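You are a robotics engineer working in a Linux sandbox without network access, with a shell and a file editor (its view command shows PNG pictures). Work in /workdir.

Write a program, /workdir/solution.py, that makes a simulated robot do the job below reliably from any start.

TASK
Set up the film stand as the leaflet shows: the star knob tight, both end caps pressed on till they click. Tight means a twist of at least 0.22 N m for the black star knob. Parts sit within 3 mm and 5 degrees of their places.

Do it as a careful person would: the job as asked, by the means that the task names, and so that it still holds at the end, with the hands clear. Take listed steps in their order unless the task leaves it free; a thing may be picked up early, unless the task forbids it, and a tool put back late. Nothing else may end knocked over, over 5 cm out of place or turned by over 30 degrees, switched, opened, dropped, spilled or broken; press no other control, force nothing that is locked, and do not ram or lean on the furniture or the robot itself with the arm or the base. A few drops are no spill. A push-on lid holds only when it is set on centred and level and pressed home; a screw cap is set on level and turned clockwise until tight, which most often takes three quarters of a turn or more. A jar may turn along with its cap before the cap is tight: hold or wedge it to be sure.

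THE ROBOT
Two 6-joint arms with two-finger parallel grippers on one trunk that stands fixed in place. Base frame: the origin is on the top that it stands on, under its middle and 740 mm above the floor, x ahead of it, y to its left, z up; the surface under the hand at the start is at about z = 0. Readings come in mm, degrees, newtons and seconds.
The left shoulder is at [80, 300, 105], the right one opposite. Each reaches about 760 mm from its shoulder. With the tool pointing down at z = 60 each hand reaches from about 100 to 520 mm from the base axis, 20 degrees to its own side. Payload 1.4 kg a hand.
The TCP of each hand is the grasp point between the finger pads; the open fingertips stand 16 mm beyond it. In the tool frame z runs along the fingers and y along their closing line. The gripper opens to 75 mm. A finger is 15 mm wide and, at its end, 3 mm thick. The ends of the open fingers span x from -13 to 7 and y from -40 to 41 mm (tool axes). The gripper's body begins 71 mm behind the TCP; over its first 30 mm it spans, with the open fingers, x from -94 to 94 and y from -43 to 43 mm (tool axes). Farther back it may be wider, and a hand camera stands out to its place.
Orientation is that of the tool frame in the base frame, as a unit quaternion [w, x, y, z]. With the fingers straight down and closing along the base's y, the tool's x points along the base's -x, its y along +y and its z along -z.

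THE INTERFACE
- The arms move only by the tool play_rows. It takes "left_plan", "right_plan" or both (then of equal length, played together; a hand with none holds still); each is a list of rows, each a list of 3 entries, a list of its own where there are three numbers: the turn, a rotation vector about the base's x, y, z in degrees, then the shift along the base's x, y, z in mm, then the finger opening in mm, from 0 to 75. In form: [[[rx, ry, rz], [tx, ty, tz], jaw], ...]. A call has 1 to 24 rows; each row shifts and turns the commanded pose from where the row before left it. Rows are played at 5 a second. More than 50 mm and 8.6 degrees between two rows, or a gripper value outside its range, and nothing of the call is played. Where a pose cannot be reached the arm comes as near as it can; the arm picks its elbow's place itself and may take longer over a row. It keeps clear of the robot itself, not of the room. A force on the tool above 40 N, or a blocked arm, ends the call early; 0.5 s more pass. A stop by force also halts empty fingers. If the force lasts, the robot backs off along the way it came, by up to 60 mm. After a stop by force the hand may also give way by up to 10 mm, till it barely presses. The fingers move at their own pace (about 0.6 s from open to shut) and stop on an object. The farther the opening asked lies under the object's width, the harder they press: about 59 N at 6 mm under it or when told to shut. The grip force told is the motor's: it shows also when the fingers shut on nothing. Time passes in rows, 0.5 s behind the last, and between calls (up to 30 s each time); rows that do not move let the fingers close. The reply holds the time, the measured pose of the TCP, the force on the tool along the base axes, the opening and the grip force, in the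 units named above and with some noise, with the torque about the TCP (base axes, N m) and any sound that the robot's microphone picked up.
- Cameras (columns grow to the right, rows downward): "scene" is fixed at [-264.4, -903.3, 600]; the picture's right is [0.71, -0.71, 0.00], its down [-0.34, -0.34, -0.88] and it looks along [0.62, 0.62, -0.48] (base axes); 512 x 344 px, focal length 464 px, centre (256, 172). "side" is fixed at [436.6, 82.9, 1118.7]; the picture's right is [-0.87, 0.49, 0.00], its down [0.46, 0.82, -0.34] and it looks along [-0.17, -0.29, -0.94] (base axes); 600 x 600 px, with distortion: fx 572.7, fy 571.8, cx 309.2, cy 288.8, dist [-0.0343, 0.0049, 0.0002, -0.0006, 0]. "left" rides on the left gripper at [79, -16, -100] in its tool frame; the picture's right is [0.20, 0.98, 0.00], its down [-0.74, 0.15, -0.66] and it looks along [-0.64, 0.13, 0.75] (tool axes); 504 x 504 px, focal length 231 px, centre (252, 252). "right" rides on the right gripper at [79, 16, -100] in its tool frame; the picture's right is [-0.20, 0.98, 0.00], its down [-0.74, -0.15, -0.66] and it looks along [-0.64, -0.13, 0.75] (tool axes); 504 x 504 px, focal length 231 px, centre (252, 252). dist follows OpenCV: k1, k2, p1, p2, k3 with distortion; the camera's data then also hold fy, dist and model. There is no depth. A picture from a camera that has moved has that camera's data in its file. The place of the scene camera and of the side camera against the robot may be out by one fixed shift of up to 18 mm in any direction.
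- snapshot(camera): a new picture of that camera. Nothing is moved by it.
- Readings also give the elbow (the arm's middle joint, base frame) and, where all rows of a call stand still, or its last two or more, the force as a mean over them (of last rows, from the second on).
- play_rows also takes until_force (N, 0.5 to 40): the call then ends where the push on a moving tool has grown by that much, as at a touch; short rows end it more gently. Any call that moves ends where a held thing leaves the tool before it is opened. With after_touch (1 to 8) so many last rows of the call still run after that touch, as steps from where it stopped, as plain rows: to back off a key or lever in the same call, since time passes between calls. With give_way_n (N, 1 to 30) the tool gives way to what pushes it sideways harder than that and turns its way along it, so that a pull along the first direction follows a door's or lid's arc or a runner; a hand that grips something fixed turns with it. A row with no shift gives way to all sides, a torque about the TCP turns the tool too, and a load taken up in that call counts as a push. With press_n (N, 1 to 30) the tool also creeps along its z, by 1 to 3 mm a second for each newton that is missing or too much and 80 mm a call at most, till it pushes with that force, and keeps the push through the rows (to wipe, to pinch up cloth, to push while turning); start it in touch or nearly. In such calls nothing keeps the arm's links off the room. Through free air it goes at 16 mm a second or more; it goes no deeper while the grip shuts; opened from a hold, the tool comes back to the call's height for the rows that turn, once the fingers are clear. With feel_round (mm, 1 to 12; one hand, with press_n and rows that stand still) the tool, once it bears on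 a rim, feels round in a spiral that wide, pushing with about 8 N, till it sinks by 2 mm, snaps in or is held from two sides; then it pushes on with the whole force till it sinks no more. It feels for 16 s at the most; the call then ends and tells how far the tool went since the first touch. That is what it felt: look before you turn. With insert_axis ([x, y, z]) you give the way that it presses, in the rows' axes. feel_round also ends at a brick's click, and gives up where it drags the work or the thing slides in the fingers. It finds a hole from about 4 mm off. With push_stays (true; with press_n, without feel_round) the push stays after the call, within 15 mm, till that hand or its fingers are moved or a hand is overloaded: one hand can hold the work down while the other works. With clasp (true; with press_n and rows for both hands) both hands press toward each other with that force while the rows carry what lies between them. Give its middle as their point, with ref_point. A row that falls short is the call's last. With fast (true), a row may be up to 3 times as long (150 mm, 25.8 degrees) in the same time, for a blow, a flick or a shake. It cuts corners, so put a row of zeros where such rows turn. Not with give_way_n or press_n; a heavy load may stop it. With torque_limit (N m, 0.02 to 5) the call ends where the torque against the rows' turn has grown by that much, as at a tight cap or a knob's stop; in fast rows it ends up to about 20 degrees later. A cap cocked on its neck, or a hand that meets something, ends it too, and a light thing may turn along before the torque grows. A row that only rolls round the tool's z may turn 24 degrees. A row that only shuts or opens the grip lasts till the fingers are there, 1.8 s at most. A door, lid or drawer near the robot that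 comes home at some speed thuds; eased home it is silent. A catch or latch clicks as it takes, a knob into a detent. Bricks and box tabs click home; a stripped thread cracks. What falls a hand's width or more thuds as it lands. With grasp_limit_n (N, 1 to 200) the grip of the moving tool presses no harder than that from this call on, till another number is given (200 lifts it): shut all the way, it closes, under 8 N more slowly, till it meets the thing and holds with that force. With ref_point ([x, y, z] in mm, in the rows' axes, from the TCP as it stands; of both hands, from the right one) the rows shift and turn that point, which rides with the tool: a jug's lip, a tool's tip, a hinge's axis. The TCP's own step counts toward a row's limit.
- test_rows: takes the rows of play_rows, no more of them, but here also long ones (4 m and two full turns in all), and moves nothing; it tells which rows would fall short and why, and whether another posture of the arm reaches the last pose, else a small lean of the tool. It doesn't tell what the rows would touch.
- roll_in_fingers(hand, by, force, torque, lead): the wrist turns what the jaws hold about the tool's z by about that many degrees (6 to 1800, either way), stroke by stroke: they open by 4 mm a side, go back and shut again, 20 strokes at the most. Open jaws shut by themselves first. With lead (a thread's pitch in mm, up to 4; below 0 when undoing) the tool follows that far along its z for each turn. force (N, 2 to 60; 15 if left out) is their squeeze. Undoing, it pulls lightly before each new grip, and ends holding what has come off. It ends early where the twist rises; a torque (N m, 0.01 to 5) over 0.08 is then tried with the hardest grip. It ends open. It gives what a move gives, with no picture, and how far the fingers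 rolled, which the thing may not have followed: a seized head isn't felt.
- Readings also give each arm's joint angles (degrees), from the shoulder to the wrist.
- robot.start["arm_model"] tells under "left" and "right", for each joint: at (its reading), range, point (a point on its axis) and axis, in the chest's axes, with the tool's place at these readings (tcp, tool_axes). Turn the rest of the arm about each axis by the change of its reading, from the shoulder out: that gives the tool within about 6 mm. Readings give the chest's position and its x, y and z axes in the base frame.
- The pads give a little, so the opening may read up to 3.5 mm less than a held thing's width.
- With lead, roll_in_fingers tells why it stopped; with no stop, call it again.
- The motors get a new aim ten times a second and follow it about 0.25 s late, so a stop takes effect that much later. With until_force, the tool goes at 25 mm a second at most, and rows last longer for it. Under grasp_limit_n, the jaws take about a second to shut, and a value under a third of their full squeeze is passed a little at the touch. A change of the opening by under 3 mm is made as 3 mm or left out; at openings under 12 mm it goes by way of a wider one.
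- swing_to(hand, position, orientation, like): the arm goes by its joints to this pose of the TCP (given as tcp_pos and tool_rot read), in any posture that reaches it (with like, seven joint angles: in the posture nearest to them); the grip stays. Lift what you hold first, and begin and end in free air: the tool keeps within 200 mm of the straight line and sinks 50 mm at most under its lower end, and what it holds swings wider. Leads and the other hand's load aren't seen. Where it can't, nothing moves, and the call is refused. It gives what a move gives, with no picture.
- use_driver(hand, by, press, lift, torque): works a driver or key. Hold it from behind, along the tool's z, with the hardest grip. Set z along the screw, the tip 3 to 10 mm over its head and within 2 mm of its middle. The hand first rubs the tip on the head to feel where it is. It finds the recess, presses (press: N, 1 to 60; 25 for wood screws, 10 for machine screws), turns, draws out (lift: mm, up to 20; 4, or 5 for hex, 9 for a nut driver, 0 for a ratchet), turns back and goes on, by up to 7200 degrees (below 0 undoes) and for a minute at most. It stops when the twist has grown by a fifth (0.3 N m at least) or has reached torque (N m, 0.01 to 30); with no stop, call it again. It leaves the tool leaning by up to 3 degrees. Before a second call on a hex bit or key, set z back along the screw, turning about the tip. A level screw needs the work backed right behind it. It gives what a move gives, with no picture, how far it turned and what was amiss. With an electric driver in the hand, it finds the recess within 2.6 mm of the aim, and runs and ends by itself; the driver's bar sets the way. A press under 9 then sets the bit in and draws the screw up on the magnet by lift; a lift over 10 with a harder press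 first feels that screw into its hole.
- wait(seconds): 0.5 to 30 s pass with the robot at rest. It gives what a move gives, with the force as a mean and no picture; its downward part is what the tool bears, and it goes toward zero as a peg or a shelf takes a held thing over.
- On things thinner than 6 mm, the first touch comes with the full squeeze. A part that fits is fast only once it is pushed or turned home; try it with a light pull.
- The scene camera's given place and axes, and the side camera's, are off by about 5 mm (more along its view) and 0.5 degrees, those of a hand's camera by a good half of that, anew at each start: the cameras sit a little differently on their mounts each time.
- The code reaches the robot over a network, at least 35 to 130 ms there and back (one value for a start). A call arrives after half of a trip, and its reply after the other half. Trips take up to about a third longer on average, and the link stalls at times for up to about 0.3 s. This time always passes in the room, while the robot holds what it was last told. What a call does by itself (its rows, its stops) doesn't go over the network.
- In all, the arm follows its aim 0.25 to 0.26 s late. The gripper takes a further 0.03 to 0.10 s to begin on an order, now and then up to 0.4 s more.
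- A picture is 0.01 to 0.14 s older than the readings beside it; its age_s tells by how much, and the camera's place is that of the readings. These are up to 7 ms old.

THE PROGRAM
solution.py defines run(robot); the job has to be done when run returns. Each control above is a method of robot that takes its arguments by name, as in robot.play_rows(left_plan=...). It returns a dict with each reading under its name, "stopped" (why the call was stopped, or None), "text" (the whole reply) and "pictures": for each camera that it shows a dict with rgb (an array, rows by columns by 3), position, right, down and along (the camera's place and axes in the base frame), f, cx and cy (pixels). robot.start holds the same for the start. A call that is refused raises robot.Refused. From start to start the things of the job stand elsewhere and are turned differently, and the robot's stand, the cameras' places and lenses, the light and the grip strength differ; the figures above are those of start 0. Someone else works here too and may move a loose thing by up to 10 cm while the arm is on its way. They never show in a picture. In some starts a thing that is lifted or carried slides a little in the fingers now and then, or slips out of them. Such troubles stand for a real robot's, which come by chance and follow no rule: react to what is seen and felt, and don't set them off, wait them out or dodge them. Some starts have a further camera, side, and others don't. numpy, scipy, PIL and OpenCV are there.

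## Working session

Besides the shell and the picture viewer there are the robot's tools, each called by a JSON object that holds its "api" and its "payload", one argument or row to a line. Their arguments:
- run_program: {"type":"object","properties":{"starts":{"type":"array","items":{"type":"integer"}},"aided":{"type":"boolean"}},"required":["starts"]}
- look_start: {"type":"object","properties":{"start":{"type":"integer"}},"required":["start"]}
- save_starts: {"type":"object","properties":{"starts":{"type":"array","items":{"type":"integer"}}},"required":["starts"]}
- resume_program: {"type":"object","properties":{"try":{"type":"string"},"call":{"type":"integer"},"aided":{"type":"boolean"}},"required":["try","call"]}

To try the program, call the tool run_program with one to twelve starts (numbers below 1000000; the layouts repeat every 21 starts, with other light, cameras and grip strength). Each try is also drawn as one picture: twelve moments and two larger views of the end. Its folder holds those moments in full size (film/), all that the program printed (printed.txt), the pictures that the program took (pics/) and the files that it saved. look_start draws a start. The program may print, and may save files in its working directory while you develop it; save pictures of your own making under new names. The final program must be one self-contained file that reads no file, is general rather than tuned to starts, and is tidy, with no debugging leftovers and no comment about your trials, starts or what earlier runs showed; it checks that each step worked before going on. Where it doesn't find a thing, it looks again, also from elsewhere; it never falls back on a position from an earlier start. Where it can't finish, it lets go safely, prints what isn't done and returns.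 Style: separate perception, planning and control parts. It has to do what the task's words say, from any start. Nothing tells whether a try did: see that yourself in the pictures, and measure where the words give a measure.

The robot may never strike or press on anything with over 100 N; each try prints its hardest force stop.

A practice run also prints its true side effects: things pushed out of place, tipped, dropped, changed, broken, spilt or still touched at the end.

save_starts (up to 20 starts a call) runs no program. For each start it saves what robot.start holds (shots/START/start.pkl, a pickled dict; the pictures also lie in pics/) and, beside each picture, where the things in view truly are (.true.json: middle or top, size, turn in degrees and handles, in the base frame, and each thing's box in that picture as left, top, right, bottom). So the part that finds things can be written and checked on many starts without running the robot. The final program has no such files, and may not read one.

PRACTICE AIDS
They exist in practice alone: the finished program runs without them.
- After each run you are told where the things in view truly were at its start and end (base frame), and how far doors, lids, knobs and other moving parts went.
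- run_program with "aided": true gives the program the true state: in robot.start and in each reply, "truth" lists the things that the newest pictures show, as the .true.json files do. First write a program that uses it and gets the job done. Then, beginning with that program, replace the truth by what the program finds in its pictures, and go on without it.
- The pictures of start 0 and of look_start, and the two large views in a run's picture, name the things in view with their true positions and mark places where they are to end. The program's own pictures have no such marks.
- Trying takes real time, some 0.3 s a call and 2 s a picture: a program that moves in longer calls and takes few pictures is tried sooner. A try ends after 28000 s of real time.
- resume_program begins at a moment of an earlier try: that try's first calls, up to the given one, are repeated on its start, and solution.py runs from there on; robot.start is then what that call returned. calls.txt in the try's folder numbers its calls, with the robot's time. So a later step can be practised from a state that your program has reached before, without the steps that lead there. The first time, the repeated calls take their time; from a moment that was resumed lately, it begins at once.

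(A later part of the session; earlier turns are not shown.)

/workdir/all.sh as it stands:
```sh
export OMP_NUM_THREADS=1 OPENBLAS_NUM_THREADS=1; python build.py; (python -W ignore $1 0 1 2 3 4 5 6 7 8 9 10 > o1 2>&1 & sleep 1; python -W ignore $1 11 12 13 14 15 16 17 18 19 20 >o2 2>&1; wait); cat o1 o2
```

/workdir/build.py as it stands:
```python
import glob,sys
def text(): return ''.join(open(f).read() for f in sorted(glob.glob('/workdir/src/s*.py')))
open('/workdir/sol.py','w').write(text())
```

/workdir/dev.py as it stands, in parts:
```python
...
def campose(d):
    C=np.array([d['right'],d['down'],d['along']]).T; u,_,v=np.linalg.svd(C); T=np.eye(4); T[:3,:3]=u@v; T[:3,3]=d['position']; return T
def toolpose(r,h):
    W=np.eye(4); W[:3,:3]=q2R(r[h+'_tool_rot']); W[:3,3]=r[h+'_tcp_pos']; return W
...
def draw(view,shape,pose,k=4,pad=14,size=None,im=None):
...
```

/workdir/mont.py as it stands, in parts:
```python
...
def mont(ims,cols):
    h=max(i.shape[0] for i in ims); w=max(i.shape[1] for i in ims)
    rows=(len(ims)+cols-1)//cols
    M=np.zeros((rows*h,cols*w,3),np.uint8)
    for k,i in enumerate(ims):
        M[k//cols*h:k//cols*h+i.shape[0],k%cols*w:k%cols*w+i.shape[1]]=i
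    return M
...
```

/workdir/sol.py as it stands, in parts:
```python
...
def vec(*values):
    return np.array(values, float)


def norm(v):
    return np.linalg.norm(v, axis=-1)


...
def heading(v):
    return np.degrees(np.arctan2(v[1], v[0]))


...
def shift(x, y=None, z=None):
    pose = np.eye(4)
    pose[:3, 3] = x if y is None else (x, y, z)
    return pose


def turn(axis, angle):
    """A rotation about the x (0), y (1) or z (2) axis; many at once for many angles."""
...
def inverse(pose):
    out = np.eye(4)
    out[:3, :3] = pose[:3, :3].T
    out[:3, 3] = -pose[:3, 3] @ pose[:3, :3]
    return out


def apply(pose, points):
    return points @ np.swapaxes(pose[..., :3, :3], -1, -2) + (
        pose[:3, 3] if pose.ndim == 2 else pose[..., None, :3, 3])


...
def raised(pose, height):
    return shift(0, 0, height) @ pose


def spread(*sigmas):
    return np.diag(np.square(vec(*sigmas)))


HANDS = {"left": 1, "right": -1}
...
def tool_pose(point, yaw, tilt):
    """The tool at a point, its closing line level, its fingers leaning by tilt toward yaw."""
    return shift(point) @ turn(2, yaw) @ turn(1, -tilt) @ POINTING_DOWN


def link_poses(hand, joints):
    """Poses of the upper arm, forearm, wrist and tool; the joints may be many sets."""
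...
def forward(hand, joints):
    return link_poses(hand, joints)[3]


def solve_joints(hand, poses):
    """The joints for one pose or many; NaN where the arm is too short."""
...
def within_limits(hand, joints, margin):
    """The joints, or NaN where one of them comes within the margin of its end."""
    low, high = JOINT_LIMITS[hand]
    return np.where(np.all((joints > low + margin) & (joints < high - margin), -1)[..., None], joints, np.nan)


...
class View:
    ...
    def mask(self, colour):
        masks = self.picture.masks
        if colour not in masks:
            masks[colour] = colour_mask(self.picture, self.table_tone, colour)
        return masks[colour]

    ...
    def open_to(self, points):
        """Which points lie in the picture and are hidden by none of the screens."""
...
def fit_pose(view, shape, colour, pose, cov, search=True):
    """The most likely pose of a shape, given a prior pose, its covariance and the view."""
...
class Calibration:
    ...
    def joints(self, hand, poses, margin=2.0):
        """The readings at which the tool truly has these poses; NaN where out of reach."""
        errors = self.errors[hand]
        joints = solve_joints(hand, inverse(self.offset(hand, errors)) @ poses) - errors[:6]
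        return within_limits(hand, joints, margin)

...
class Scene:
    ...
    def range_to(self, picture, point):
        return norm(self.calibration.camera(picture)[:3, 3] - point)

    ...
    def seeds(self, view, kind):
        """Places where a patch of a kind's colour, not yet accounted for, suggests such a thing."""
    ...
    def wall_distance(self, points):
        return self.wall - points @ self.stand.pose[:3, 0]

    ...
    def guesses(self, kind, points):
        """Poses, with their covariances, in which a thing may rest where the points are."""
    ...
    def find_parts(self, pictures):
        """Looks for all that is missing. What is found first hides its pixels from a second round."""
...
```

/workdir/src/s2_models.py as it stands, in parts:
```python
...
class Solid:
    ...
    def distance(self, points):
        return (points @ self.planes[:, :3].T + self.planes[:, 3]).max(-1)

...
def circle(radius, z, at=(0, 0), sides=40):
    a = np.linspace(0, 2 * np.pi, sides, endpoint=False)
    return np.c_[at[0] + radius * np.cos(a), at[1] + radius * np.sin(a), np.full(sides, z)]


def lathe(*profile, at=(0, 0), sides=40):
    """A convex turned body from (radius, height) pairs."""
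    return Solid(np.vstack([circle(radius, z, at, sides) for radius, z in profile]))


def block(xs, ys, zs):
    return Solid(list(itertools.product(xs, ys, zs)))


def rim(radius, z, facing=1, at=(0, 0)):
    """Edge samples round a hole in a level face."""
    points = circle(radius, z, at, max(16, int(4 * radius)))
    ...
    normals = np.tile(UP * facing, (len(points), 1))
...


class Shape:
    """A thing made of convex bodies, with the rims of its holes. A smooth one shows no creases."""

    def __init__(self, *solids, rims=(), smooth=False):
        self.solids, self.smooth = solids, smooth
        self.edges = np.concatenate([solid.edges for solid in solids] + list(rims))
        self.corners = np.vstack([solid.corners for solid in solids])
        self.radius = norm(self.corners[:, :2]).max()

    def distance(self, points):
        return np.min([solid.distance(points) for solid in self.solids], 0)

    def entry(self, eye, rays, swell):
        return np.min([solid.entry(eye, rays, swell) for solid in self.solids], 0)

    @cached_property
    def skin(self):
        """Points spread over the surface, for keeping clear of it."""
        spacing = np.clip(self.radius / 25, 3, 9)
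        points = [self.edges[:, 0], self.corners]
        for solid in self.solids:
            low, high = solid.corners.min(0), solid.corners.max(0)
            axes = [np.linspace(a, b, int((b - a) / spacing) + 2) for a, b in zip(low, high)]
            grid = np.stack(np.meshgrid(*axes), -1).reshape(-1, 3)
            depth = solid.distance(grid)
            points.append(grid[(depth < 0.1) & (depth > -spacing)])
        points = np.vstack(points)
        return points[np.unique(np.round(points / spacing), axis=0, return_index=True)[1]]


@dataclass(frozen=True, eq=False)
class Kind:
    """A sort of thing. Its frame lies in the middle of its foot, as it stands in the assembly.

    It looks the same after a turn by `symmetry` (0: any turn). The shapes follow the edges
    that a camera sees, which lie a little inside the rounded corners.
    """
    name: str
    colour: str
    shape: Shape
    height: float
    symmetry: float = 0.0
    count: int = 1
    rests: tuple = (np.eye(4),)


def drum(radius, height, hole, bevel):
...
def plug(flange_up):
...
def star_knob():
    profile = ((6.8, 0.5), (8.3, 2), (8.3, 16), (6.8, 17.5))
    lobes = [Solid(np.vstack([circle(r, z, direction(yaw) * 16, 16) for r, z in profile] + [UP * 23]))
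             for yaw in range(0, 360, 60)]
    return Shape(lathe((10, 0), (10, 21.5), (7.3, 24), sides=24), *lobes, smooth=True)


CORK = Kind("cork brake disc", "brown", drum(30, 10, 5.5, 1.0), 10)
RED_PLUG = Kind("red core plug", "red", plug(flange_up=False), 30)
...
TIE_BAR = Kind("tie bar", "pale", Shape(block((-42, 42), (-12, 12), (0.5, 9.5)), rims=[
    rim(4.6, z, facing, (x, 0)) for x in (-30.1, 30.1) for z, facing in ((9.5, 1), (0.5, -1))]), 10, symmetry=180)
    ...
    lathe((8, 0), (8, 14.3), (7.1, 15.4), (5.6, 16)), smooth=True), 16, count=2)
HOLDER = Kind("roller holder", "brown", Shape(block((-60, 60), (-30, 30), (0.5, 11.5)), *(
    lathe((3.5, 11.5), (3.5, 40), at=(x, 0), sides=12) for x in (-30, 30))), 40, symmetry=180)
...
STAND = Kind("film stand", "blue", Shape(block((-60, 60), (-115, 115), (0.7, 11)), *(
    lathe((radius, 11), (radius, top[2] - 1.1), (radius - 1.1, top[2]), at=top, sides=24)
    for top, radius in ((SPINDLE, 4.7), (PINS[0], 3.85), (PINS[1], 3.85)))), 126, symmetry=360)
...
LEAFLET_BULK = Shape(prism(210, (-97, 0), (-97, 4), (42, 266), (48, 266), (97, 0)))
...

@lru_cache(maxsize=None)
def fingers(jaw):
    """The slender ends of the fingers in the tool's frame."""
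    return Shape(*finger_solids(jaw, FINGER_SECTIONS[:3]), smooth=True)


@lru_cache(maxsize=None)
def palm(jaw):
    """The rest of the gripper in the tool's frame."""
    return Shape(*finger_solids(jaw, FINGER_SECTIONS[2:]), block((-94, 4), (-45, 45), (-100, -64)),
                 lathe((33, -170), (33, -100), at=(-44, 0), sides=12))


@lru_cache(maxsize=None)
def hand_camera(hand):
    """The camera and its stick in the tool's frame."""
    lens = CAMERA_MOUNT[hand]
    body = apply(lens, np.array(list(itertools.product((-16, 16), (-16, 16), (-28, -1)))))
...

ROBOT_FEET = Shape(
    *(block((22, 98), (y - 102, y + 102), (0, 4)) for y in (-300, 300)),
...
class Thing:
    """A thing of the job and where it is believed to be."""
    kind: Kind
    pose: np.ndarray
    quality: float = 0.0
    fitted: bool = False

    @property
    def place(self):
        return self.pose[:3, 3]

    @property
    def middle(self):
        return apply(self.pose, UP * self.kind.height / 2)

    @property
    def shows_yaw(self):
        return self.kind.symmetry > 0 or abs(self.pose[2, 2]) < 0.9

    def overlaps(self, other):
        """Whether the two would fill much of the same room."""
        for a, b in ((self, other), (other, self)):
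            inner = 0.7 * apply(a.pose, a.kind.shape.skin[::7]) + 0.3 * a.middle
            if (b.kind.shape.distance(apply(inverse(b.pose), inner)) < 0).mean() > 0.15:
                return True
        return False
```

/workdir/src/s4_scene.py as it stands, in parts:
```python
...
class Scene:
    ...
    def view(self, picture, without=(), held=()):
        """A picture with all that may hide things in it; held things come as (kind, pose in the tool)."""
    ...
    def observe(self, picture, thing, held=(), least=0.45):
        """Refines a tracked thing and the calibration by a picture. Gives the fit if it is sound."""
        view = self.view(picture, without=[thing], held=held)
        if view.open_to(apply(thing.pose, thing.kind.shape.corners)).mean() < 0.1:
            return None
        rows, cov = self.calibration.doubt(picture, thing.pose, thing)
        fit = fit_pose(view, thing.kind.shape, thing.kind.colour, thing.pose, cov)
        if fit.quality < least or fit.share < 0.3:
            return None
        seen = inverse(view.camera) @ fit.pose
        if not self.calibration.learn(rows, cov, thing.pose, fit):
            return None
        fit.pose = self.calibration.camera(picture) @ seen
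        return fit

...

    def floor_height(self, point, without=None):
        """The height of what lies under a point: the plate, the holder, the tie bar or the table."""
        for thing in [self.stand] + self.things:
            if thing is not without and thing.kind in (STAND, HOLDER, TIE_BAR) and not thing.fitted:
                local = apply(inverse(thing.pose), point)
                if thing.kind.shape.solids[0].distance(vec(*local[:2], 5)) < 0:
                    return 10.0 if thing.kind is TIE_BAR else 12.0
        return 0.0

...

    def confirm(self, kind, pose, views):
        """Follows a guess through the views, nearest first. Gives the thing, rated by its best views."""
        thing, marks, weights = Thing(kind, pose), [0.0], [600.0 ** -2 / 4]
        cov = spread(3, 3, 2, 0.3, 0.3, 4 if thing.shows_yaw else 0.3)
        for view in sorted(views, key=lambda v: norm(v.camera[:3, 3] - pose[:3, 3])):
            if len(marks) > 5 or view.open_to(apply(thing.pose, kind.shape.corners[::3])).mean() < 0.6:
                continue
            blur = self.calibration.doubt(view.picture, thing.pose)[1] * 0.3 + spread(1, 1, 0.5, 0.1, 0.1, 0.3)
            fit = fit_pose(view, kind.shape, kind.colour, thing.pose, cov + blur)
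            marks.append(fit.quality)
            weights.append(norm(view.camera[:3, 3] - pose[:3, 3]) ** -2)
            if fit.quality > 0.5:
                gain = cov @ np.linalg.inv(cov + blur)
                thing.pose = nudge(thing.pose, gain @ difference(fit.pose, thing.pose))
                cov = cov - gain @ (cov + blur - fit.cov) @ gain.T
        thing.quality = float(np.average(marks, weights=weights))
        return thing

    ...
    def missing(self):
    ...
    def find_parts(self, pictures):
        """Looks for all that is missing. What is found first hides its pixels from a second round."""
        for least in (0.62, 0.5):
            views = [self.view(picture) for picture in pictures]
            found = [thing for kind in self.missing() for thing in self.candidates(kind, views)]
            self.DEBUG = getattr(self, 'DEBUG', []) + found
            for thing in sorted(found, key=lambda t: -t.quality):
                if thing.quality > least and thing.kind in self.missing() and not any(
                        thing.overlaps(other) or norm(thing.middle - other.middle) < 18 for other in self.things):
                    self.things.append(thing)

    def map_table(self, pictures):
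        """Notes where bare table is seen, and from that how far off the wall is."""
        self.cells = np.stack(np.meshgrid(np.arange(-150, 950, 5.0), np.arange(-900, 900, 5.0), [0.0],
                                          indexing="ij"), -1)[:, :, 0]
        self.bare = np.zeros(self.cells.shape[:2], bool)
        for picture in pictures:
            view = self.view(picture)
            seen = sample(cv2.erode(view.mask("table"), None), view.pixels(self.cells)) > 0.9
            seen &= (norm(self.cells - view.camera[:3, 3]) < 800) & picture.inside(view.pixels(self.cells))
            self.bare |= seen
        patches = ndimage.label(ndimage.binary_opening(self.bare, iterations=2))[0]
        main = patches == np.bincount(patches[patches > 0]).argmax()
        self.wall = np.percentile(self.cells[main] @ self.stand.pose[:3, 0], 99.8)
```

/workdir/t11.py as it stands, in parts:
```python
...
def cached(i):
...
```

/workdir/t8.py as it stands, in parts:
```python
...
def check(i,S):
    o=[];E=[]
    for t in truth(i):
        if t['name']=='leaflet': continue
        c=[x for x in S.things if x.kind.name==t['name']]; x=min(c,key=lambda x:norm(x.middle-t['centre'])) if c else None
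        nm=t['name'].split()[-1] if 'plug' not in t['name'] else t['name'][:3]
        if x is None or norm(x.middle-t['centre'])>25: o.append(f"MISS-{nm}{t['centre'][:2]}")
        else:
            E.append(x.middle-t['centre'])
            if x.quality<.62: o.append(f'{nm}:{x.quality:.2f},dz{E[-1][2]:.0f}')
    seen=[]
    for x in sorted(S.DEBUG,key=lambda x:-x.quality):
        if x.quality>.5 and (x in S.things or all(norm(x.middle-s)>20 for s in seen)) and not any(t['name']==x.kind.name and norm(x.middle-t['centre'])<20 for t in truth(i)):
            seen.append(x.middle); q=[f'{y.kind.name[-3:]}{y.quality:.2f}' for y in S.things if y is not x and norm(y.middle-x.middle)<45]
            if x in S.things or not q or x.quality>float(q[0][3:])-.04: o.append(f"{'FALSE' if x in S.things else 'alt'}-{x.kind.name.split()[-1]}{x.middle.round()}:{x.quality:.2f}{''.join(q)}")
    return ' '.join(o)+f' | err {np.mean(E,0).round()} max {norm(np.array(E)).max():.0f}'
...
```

View /workdir/view/a.png

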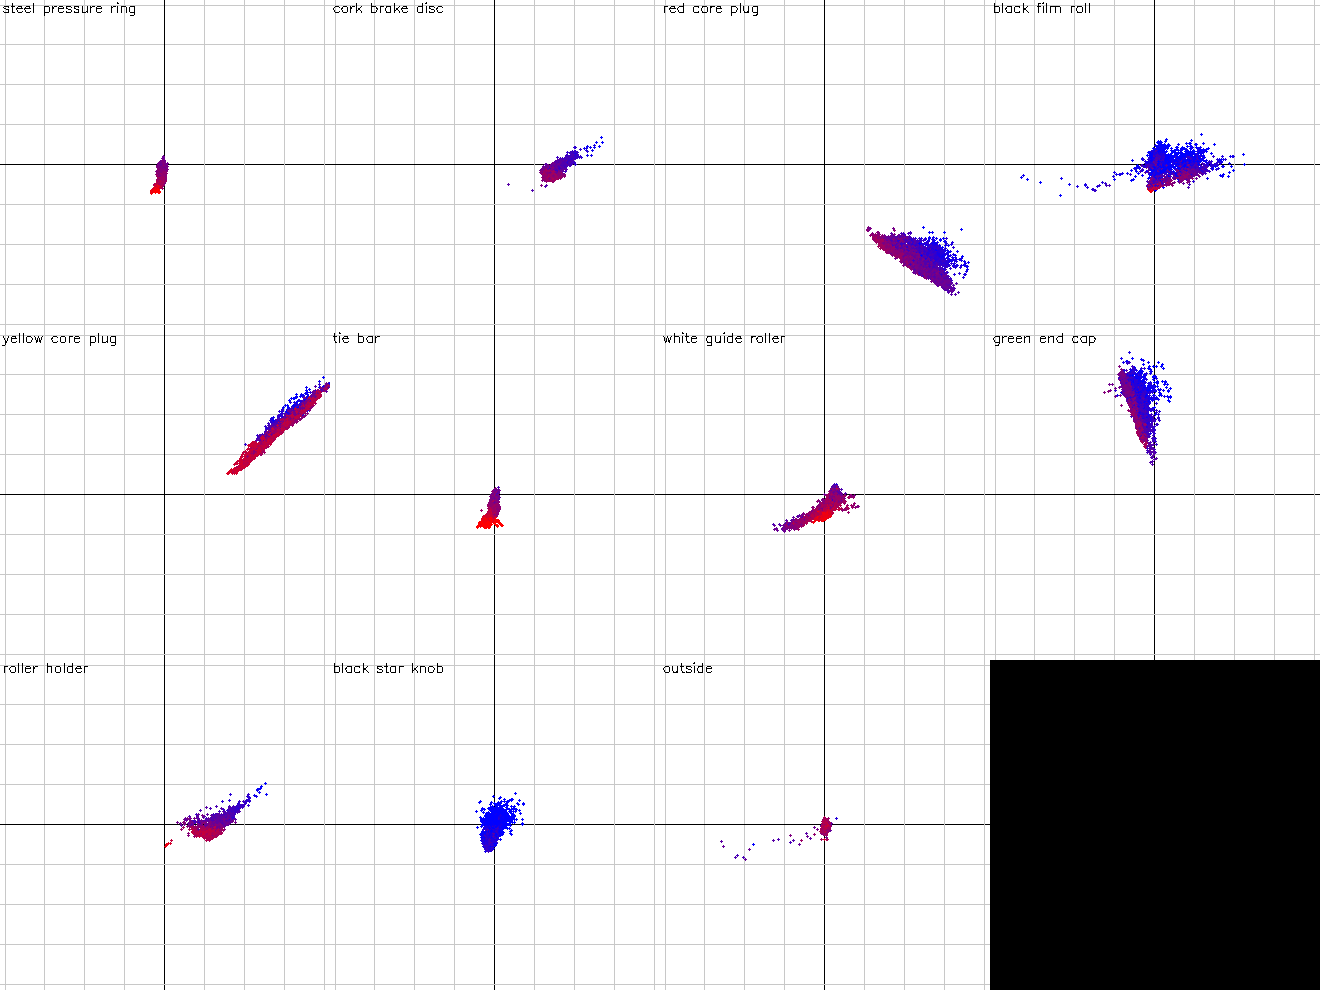

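```bash
cd /workdir && python - <<'E'
s=open('src/s4_scene.py').read()
a=s.index('            for thing in sorted(found, key=lambda t: -t.quality):'); b=s.index('    def map_table')
s=s[:a]+'''            for thing in sorted(found, key=lambda t: -t.quality):
                if thing.quality < least or thing.kind not in self.missing() or any(map(thing.overlaps, self.things)):
                    continue
                if any(other.kind.colour == thing.kind.colour for other in self.things):
                    thing = self.confirm(thing.kind, thing.pose, [self.view(picture) for picture in pictures])
                if thing.quality > least:
                    self.things.append(thing)

'''+s[b:]
s=s.replace('''        thing.quality = float(np.average(marks, weights=weights))
''','''        afloat = abs(thing.bottom - self.floor_height(thing.middle))
        thing.quality = np.average(marks, weights=weights) - 0.012 * afloat - 0.05 * (not thing.upright)
''')
s=s.replace("abs(self.pose[2, 2]) < 0.9","not self.upright")
open('src/s4_scene.py','w').write(s)
s=open('src/s2_models.py').read()
s=s.replace('''    @property
    def shows_yaw(self):
        return self.kind.symmetry > 0 or abs(self.pose[2, 2]) < 0.9
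''','''    @property
    def bottom(self):
        return apply(self.pose, self.kind.shape.corners)[:, 2].min()

    @property
    def upright(self):
        return self.pose[2, 2] > 0.9

    @property
    def shows_yaw(self):
        return self.kind.symmetry > 0 or not self.upright
''')
open('src/s2_models.py','w').write(s)
E
time bash all.sh t8.py
```

```text
0  | err [ 4.  1. -1.] max 10 28s
1 roll:0.56,dz-6 yel:0.59,dz-3 alt-roller[540.  97.  16.]:0.58 | err [-0. -1. -1.] max 7 37s
2 alt-roller[387. -73.  14.]:0.65 | err [ 1. -1. -0.] max 4 26s
3  | err [ 1. -2. -1.] max 5 26s
4  | err [ 1. -0. -1.] max 5 28s
5  | err [ 1. -1. -1.] max 6 21s
6  | err [ 1. -1. -1.] max 7 27s
7 alt-roller[455.  51.  15.]:0.56 alt-bar[ 390. -201.    4.]:0.55 alt-roller[353. -74.  15.]:0.51 | err [ 2.  4. -1.] max 7 26s
8  | err [ 1. -1. -1.] max 6 25s
9 roll:0.59,dz-3 alt-roller[347. -90.  16.]:0.67 alt-roller[417.  -8.  16.]:0.54 alt-roller[369. -64.  17.]:0.54 | err [-1.  1. -1.] max 6 47s
10  | err [ 1.  0. -0.] max 5 27s
11 alt-roller[560.  73.  18.]:0.53 | err [ 0. -3. -0.] max 5 29s
12  | err [ 1. -1. -1.] max 6 23s
13  | err [-0.  0. -0.] max 5 28s
14 MISS-roller[376.0, -312.0] bar:0.58,dz1 | err [ 3.  1. -1.] max 6 40s
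15  | err [-0. -3. -1.] max 7 23s
16 alt-roller[ 400. -100.   14.]:0.59 | err [ 1.  2. -1.] max 7 23s
17 MISS-roller[352.0, -188.0] | err [ 1.  1. -1.] max 5 26s
18  | err [ 3.  1. -1.] max 6 30s
19  | err [ 0. -1. -1.] max 4 24s
20  | err [1. 1. 0.] max 6 34s
real	5m55.496s
user	11m2.447s
sys	0m1.917s
```

```bash
cd /workdir && cat > t15.py <<'E'
from t11 import *
ims=[]
for i,xy in ((14,(376,-312)),(17,(352,-188))):
    S,P=cached(i); pose=shift(*xy,12); n=0
    for p in sorted(P,key=lambda p:S.range_to(p,pose[:3,3])):
        v=S.view(p)
        if v.open_to(apply(pose,ROLLER.shape.corners)).mean()<.3 or n>=3: continue
        n+=1; f=fit_pose(v,ROLLER.shape,'pale',pose,spread(3,3,1,.3,.3,.3))
        im=draw(v,ROLLER.shape,f.pose,size=230,pad=20); cv2.putText(im,f'{i} s{f.support:.2f} t{f.tint:.2f} {f.share:.2f}',(2,12),0,.45,(0,0,255),1); ims.append(im)
        p.rgb=(v.mask('pale')[...,None]*[255,255,255]).astype(np.uint8); ims.append(draw(v,ROLLER.shape,f.pose,size=230,pad=20))
cv2.imwrite('view/a.png',mont(ims,6))
E
python -W ignore t15.py
```

```text
(no output)
```

View /workdir/view/a.png

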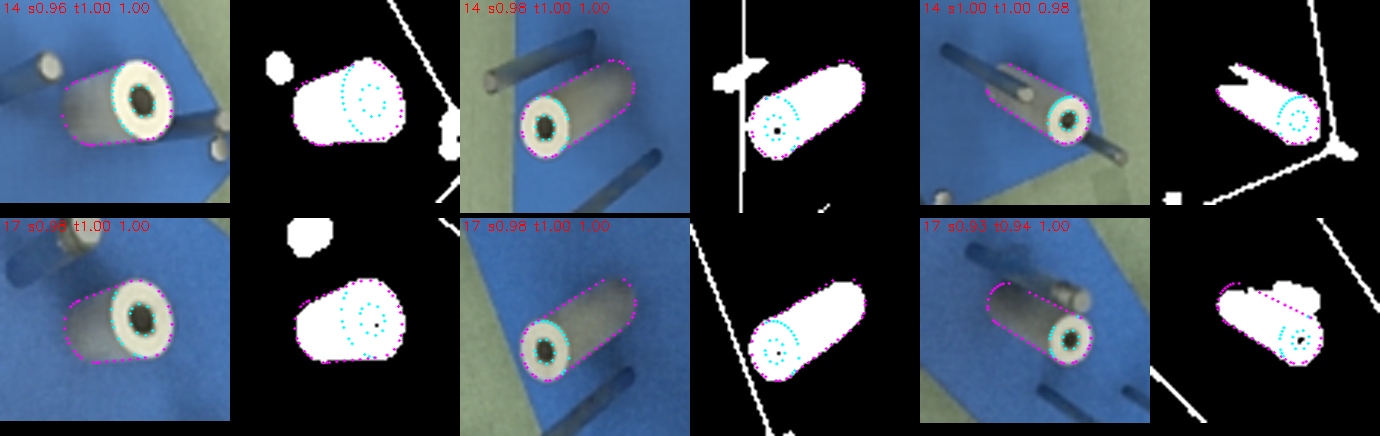

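```bash
cd /workdir && cat > t16.py <<'E'
from t11 import *
S,P=cached(17)
for p in P:
    v=S.view(p)
    for pts in S.seeds(v,ROLLER):
        if norm(pts.mean(0)[:2]-(352,-188))<30:
            pose,cov=next(S.guesses(ROLLER,pts)); f=fit_pose(v,ROLLER.shape,'pale',pose,cov); print(pose[:3,3],f.pose[:3,3],f.quality,f.share,S.confirm(ROLLER,f.pose,[S.view(p) for p in P]).quality)
S.find_parts(P); print([(t.place,t.quality) for t in S.things if t.kind is ROLLER])
E
python -W ignore t16.py
```

```text
[ 353.89 -197.04   12.  ] [ 351.35 -186.81   11.78] 1.0 0.4489795918367347 0.9266953797718639
[ 360.75 -196.68   12.  ] [ 354.13 -189.12   11.34] 1.0 0.4318181818181818 -0.0019010616408765841
[ 359.19 -205.03   12.  ] [ 354.21 -188.75   11.07] 0.9629629629629629 0.5625 -0.005500850175867378
[ 359.09 -188.03   12.  ] [ 352.64 -186.35   12.77] 0.9827586206896551 1.0 0.9169300672848123
[ 362.46 -192.19   12.  ] [ 352.59 -187.07   12.88] 0.9322033898305084 0.9833333333333333 0.9231541657232278
[ 355.05 -181.75   12.  ] [ 352.55 -186.99   12.14] 0.96875 1.0 0.9263208058847897
[ 355.74 -176.49   12.  ] [ 352.74 -186.52   11.72] 0.9838709677419355 1.0 0.9308734058671359
[ 358.31 -172.24   12.  ] [ 353.16 -185.36   11.21] 0.8958333333333334 0.8571428571428571 -0.003914769626208319
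[ 359.18 -174.49   12.  ] [ 352.27 -185.96   10.67] 0.9333333333333333 0.8823529411764706 -0.010361325850876384
[ 361.69 -177.19   12.  ] [ 351.12 -187.78   10.31] 0.9210526315789473 0.7916666666666666 -0.014439464202696086
[(array([ 478.98, -189.08,   -1.29]), np.float64(0.8218985197862797)), (array([ 284.36, -256.7 ,   21.1 ]), np.float64(0.7923088050658399))]
```

```bash
cd /workdir && python - <<'E'
s=open('src/s4_scene.py').read()
a=s.index('    def floor_height'); b=s.index('    def confirm')
s=s[:a]+'''    def floor_height(self, thing):
        """The height of what a thing rests on: the plate, the holder, the tie bar or the table."""
        floors = {STAND: 12.0, HOLDER: 12.0, TIE_BAR: 10.0} if thing.upright else {STAND: 12.0}
        for other in [self.stand] + self.things:
            if other.kind in floors and other.kind is not thing.kind and not other.fitted:
                x, y, _ = apply(inverse(other.pose), thing.middle)
                if other.kind.shape.solids[0].distance(vec(x, y, 5)) < 0:
                    return floors[other.kind]
        return 0.0

    def guesses(self, kind, points):
        """Poses, with their covariances, in which a thing may rest where the points are."""
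        middle = points.mean(0) * (1, 1, 0)
        yaw = heading(np.linalg.svd(points[:, :2] - middle[:2], full_matrices=False)[2][0])
        doubt = 4 + 0.2 * max(kind.shape.radius, kind.height / 2)
        for rest in kind.rests:
            thing = Thing(kind, shift(middle) @ turn(2, yaw) @ rest)
            yield (raised(thing.pose, self.floor_height(thing)),
                   spread(doubt, doubt, 2.5, 0.3, 0.3, 20 if thing.shows_yaw else 0.3))

'''+s[b:]
s=s.replace("self.floor_height(thing.middle)","self.floor_height(thing)")
s=s.replace("view.open_to(apply(thing.pose, kind.shape.corners[::3])).mean() < 0.6","view.open_to(thing.inside).mean() < 0.6")
s=s.replace("view.open_to(apply(thing.pose, thing.kind.shape.corners)).mean() < 0.1","view.open_to(thing.inside).mean() < 0.1")
s=s.replace("            self.DEBUG = getattr(self, 'DEBUG', []) + found\n","")
open('src/s4_scene.py','w').write(s)
s=open('src/s2_models.py').read()
a=s.index('    def overlaps')
s=s[:a]+'''    @property
    def inside(self):
        """Some points a little under its surface."""
        skin = self.kind.shape.skin
        return 0.75 * apply(self.pose, skin[::len(skin) // 60 | 1]) + 0.25 * self.middle

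    def overlaps(self, other):
        """Whether the two would fill much of the same room."""
        return any((a.kind.shape.distance(apply(inverse(a.pose), b.inside)) < 0).mean() > 0.15
                   for a, b in ((self, other), (other, self)))
'''
open('src/s2_models.py','w').write(s)
s=open('t8.py').read()
s=s.replace("sorted(S.DEBUG,","sorted(S.things,").replace("S.find_parts(P); print","S.find_parts(P); pickle.dump((S.calibration.errors,S.stand.pose,S.leaflet.pose,S.wall,S.bare,[(t.kind.name,t.pose) for t in S.things]),open(f'view/S{i}.pkl','wb')); print")
open('t8.py','w').write(s)
E
(bash all.sh t8.py > t8.out 2>&1 &) ; sleep 1; cat > t17.py <<'E'
from dev import *
ims=[]
for s,cam in ((0,'scene'),(0,'side'),(1,'scene')):
    st=pickle.load(open(f'shots/{s}/start.pkl','rb')); d=st['pictures'][cam]; C=campose(d); k=2.5 if cam=='scene' else 1.6
    im=cv2.resize(d['rgb'][:,:,::-1],None,fx=k,fy=k,interpolation=cv2.INTER_CUBIC)
    for h in HANDS:
        L=link_poses(h,solve_joints(h,toolpose(st,h)))
        B=[(0,(0,0,0),50),(0,(0,0,130),40),(0,(0,0,264),50),(1,(60,0,60),45),(1,(150,0,60),35),(1,(245,0,60),40),(2,(0,0,0),38),(2,(60,0,0),38),(3,(-44,0,-135),35)]
        for l,p,r in B:
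            u=apply(inverse(C),apply(L[l],vec(*p))); px=(u[:2]/u[2]*d['f']+[d['cx'],d['cy']])*k
            cv2.circle(im,tuple(px.astype(int).tolist()),int(r/u[2]*d['f']*k),(0,0,255),1,cv2.LINE_AA)
    ims.append(im)
cv2.imwrite('view/a.png',np.hstack([ims[0][:760,:900],ims[2][:760,:800]]))
E
python -W ignore t17.py
```

```text
(no output)
```

View /workdir/view/a.png

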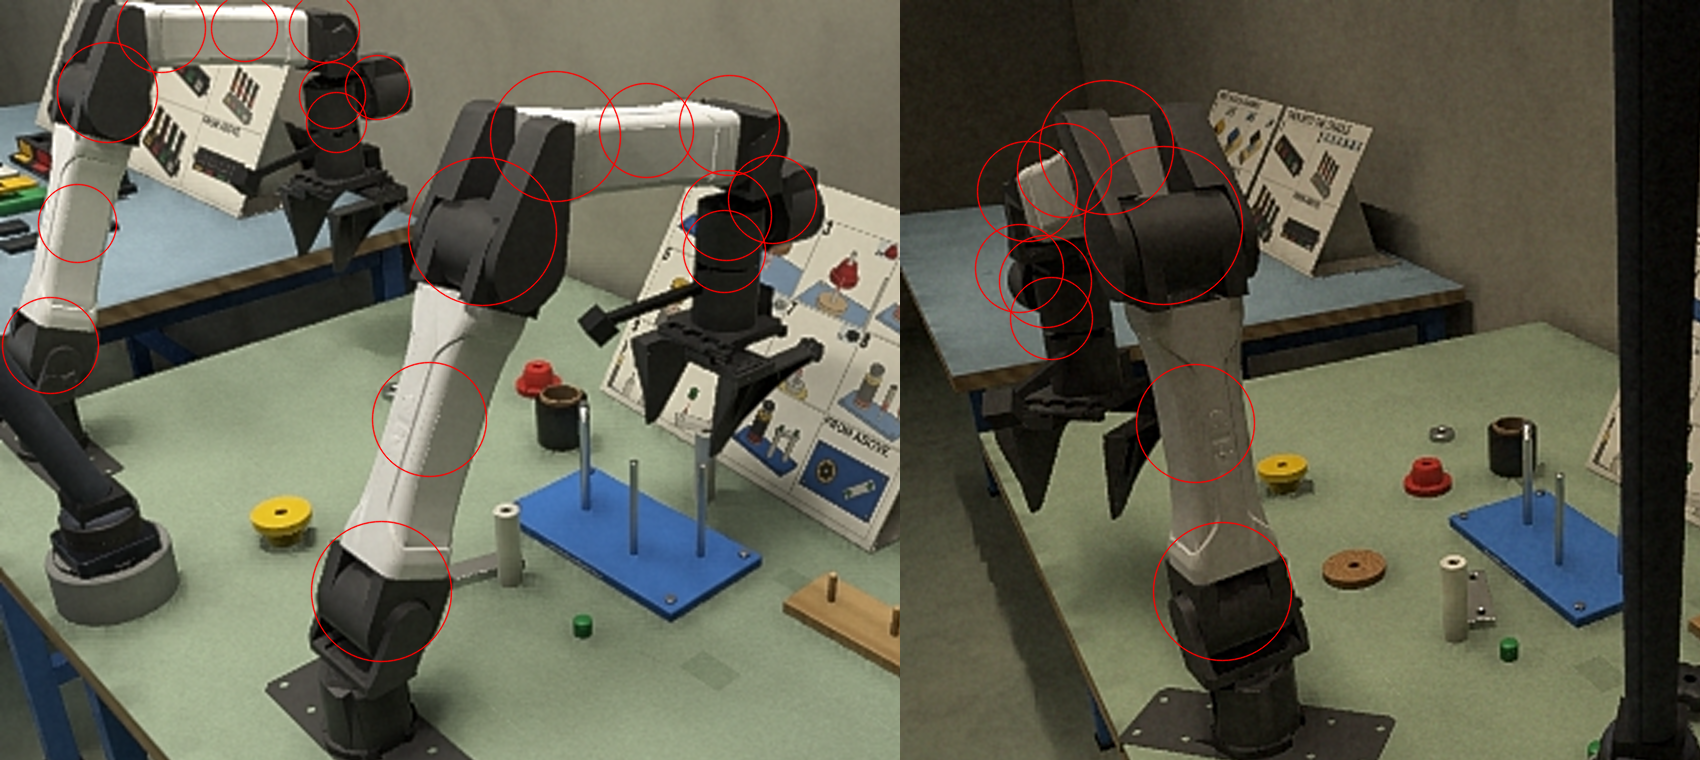

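```bash
cd /workdir && cat t8.out; python - <<'E'
s=open('src/s2_models.py').read()
a=s.index('    @cached_property\n    def skin'); b=s.index('@dataclass(frozen=True')
s=s[:a]+'''    @lru_cache(maxsize=None)
    def skin(self, spacing):
        """Points spread over the surface."""
        points = [self.corners, self.edges[:, 0]]
        for solid in self.solids:
            low, high = solid.corners.min(0), solid.corners.max(0)
            axes = [np.linspace(a, b, int((b - a) / spacing) + 2) for a, b in zip(low, high)]
            grid = np.stack(np.meshgrid(*axes), -1).reshape(-1, 3)
            depths = grid @ solid.planes[:, :3].T + solid.planes[:, 3]
            depth, normal = depths.max(1), solid.planes[depths.argmax(1), :3]
            points.append((grid - normal * depth[:, None])[(depth < 0.1) & (depth > -spacing / 2)])
        points = np.vstack(points)
        points = points[self.distance(points) > -0.5]
        return points[np.unique(np.round(points / spacing), axis=0, return_index=True)[1]]


'''+s[b:]
s=s.replace('''        skin = self.kind.shape.skin
''','''        skin = self.kind.shape.skin(6)
''')
s=s.replace('''    It looks the same after a turn by `symmetry` (0: any turn). The shapes follow the edges
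    that a camera sees, which lie a little inside the rounded corners.
''','''    The shapes follow the edges that a camera sees, which lie a little inside the rounded corners.
    It is held across its y, where it is `width` wide, with the fingertips `tips` above its foot.
    It looks the same after a turn by `symmetry` (0: any turn), and it may lie in any of its `rests`.
''')
s=s.replace('''    height: float
    symmetry''','''    height: float
    width: float = 0.0
    tips: float = 0.0
    symmetry''')
a=s.index('CORK = Kind'); b=s.index('HOLDER = Kind')
s=s[:a]+'''CORK = Kind("cork brake disc", "brown", drum(30, 10, 5.5, 1.0), height=10, width=60, tips=2.5)
RED_PLUG = Kind("red core plug", "red", plug(flange_up=False), height=30, width=54, tips=2.5)
FILM_ROLL = Kind("black film roll", "dusky", Shape(
    lathe((27.8, 4), (27.8, 56)), lathe((22, 0), (22, 60)), rims=[rim(19.3, 60), rim(19.3, 0, -1)]),
    height=60, width=56, tips=24)
YELLOW_PLUG = Kind("yellow core plug", "yellow", plug(flange_up=True), height=30, width=54, tips=18)
RING = Kind("steel pressure ring", "pale", drum(16, 10, 5.5, 0.5), height=10, width=32, tips=2.5)
KNOB = Kind("black star knob", "black", star_knob(), height=24, width=48.5, tips=3, symmetry=60)
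ROLLER = Kind("white guide roller", "pale", drum(11, 75, 4.5, 0.5), height=75, width=22, tips=42, count=2,
              rests=(np.eye(4), shift(-37.5, 0, 11) @ turn(1, 90)))
TIE_BAR = Kind("tie bar", "pale", Shape(block((-42, 42), (-12, 12), (0.5, 9.5)), rims=[
    rim(4.6, z, facing, (x, 0)) for x in (-30.1, 30.1) for z, facing in ((9.5, 1), (0.5, -1))]),
    height=10, width=24, tips=2.5, symmetry=180)
CAP = Kind("green end cap", "green", Shape(lathe((8, 0), (8, 14.3), (7.1, 15.4), (5.6, 16)), smooth=True),
           height=16, width=16, tips=4, count=2)
'''+s[b:]
s=s.replace("for yaw in range(0, 360, 60)]","for yaw in range(30, 360, 60)]")
s=s.replace('''ROBOT_FEET = Shape(''','''ARM_BALLS = (
    ((0, 0, 0, 52), (0, 0, 65, 42), (0, 0, 130, 42), (0, 0, 195, 45), (0, 0, 264, 60)),
    ((40, 0, 55, 55), (100, 0, 60, 36), (150, 0, 60, 35), (200, 0, 60, 35), (245, 0, 60, 42)),
    ((0, 0, 35, 40), (0, 0, 0, 40), (60, 0, 0, 42)),
    ((-44, 0, -140, 38), (-44, 0, -110, 38)))

ROBOT_FEET = Shape(''')
s=s.replace('''block((-94, 4), (-45, 45), (-100, -64)),
                 lathe((33, -170), (33, -100), at=(-44, 0), sides=12))''','''block((-94, 4), (-45, 45), (-100, -64)))''')
open('src/s2_models.py','w').write(s)
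E
cat > src/s5_planning.py <<'E'


# ======================================================================================
# Planning: grips, free ways and places to set things down
# ======================================================================================

def perch(yaw, roll):
    """A drawn-in posture in which the hand is high above everything."""
    return vec(yaw, -25, 88, 86, 0, roll)


def grip_pose(kind, tilt):
    """The tool in a thing's frame as it holds the thing with its fingers leaning by tilt."""
    pose = tool_pose(np.zeros(3), 0, tilt)
    on_axis, *corners = apply(pose, np.array([(1 + tilt / 15, 0, 16), (-4.4, 0, 16), (6, 0, 16)]))
    return shift(-on_axis[0], 0, kind.tips - min(corner[2] for corner in corners)) @ pose


def opening(kind):
    return min(75.0, round(kind.width + 17))


def arm_balls(links):
    """Centres and radii of balls that cover an arm down to its gripper."""
    centres = [apply(link, np.array(balls, float)[:, :3]) for link, balls in zip(links, ARM_BALLS)]
    return np.concatenate(centres, -2), vec(*(ball[3] for balls in ARM_BALLS for ball in balls))


@lru_cache(maxsize=None)
def hand_points(hand, jaw):
    """Points on the hand in the tool's frame, each with the room that it wants round it."""
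    parts = ((fingers(jaw).skin(4), 0), (palm(jaw).skin(10), 3), (hand_camera(hand).skin(10), 5))
    return np.vstack([points for points, _ in parts]), np.concatenate([[room] * len(points) for points, room in parts])


@dataclass(eq=False)
class Load:
    """A thing in a hand, and its pose in the tool's frame."""
    thing: Thing
    pose: np.ndarray


@dataclass
class Option:
    """A pose of the tool at which it takes or leaves a thing, reached straight down from `lift` above."""
    cost: float
    pose: np.ndarray
    lift: float


@dataclass
class Seat:
    """Where a thing is to go. It comes down from `rise` above that, and may be let go `slide` above it."""
    pose: np.ndarray
    rise: float = 30.0
    slide: float = 0.0


@dataclass
class Transfer:
    hand: str
    tilt: float
    pick: Option
    place: Option

    @property
    def cost(self):
        return self.pick.cost + self.place.cost


class Planner:
    TILTS = (0, 8, 16, 24, 32, 40, 46)
    STANDING_UP_TILT = 58
    PICK_LIFT = 50
    LEAST_GAP, FREE_GAP = 2.5, 14.0

    def __init__(self, scene, arms):
        self.scene, self.arms, self.calibration = scene, arms, scene.calibration

    def obstacles(self, without):
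        scene = self.scene
        shapes = [(ROBOT_FEET, np.eye(4))] + [(LEAFLET_BULK, scene.leaflet.pose)] * bool(scene.leaflet)
        shapes += [(t.kind.shape, t.pose) for t in [scene.stand] + scene.things if t and t not in without]
        return [(solid, pose) for shape, pose in shapes for solid in shape.solids]

    def gaps(self, hand, joints, jaw, load=None, without=(), close=False):
        """The room round the arm in each posture. Close work may come right down to what lies under it."""
        links = self.calibration.links(hand, joints)
        local, wanted = hand_points(hand, round(jaw))
        if load:
            skin = apply(load.pose, load.thing.kind.shape.skin(6))
            local, wanted = np.vstack([local, skin]), np.r_[wanted, np.ones(len(skin))]
        centres, radii = arm_balls(links)
        points = np.concatenate([apply(links[3], local), centres[:, 4:]], 1).astype(np.float32)
        wanted = np.r_[wanted, radii[4:] + 5]
        lowest = (points[..., 2] - wanted).min(1)
        gaps = np.where(close & (lowest > 1), 50.0, lowest)
        if self.scene.wall:
            gaps = np.minimum(gaps, (self.scene.wall_distance(points) - wanted - 10).min(1))
        low, high = points.min(1) - 90, points.max(1) + 90
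        for solid, pose in self.obstacles(without):
            corners = apply(pose, solid.corners)
            first, last = corners.min(0), corners.max(0)
            rows = np.flatnonzero(np.all((high > first) & (low < last), 1) & ~(close & (lowest > last[2] + 1)))
            beyond = np.maximum(first - points[rows], points[rows] - last).max(-1) - wanted
            row, column = np.nonzero(beyond < 25)
            distance = solid.distance(apply(inverse(pose), points[rows[row], column])) - wanted[column]
            np.minimum.at(gaps, rows[row], np.maximum(distance, beyond[row, column]))
        own = norm(points[:, :len(local), None] - centres[:, None, :4]) - radii[:4]
        return np.minimum(np.minimum(gaps, own.min((1, 2)) - 5), self.gaps_to_other_arm(hand, points, wanted))

    def gaps_to_other_arm(self, hand, points, wanted):
        other = next(arm for arm in self.arms.values() if arm.hand != hand)
        links = self.calibration.links(other.hand, other.joints)
        centres, radii = arm_balls(links)
        centres = np.vstack([centres, apply(links[3], np.array([(-35, 0, -50), (79, 0, -100)]))])
        step = np.r_[0:points.shape[1] - 11:12, points.shape[1] - 11:points.shape[1]]
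        return (norm(points[:, step, None] - centres) - wanted[step, None] - np.r_[radii, 90, 45] - 25).min((1, 2))

    def route(self, hand, goal, jaw, load=None):
        """Postures that lead the arm to the goal through free air, or None."""
        start = self.arms[hand].joints
        ends = np.array([start, goal])
        end_gaps, end_places = self.gaps(hand, ends, jaw, load), forward(hand, ends)[:, :3, 3]

        def free(a, b):
            line = np.linspace(a, b, int(np.abs(b - a).max() / 2.5) + 2)
            away = norm(forward(hand, line)[:, None, :3, 3] - end_places)
            wanted = np.minimum(self.FREE_GAP, (end_gaps - 1.5 + 0.15 * away).min(1))
            return np.all(self.gaps(hand, line, jaw, load) >= wanted)

        def exits(joints, random):
            tool = self.calibration.tool(hand, joints)
            ways = [[joints]] + [[joints, self.calibration.joints(hand, raised(tool, up))] for up in (35, 80)]
            ways = [way for way in ways if np.isfinite(way).all()]
            for way, share in itertools.product(list(ways), (0.3, 0.6, 1.0)):
                high = way[-1] + share * (perch(joints[0], joints[5]) - way[-1])
                ways.append(way + [within_limits(hand, high + random * np.random.normal(0, (12, 9, 12, 15, 9, 25)), 1)])
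            return [way for way in ways if np.isfinite(way).all() and all(map(free, way, way[1:]))]

        if free(start, goal):
            return [goal]
        for random in (0, 1, 1, 2):
            ways = [out + back[::-1] for out, back in itertools.product(exits(start, random), exits(goal, random))
                    for back in [[None] * 0 + back]]
            for out, back in sorted(itertools.product(exits(start, random), exits(goal, random)),
                                    key=lambda pair: np.abs(np.diff(pair[0] + pair[1][::-1], axis=0)).max(1).sum()):
                if free(out[-1], back[-1]):
                    return out[1:] + back[::-1]
        return None
E
```

```text
(no output)
```

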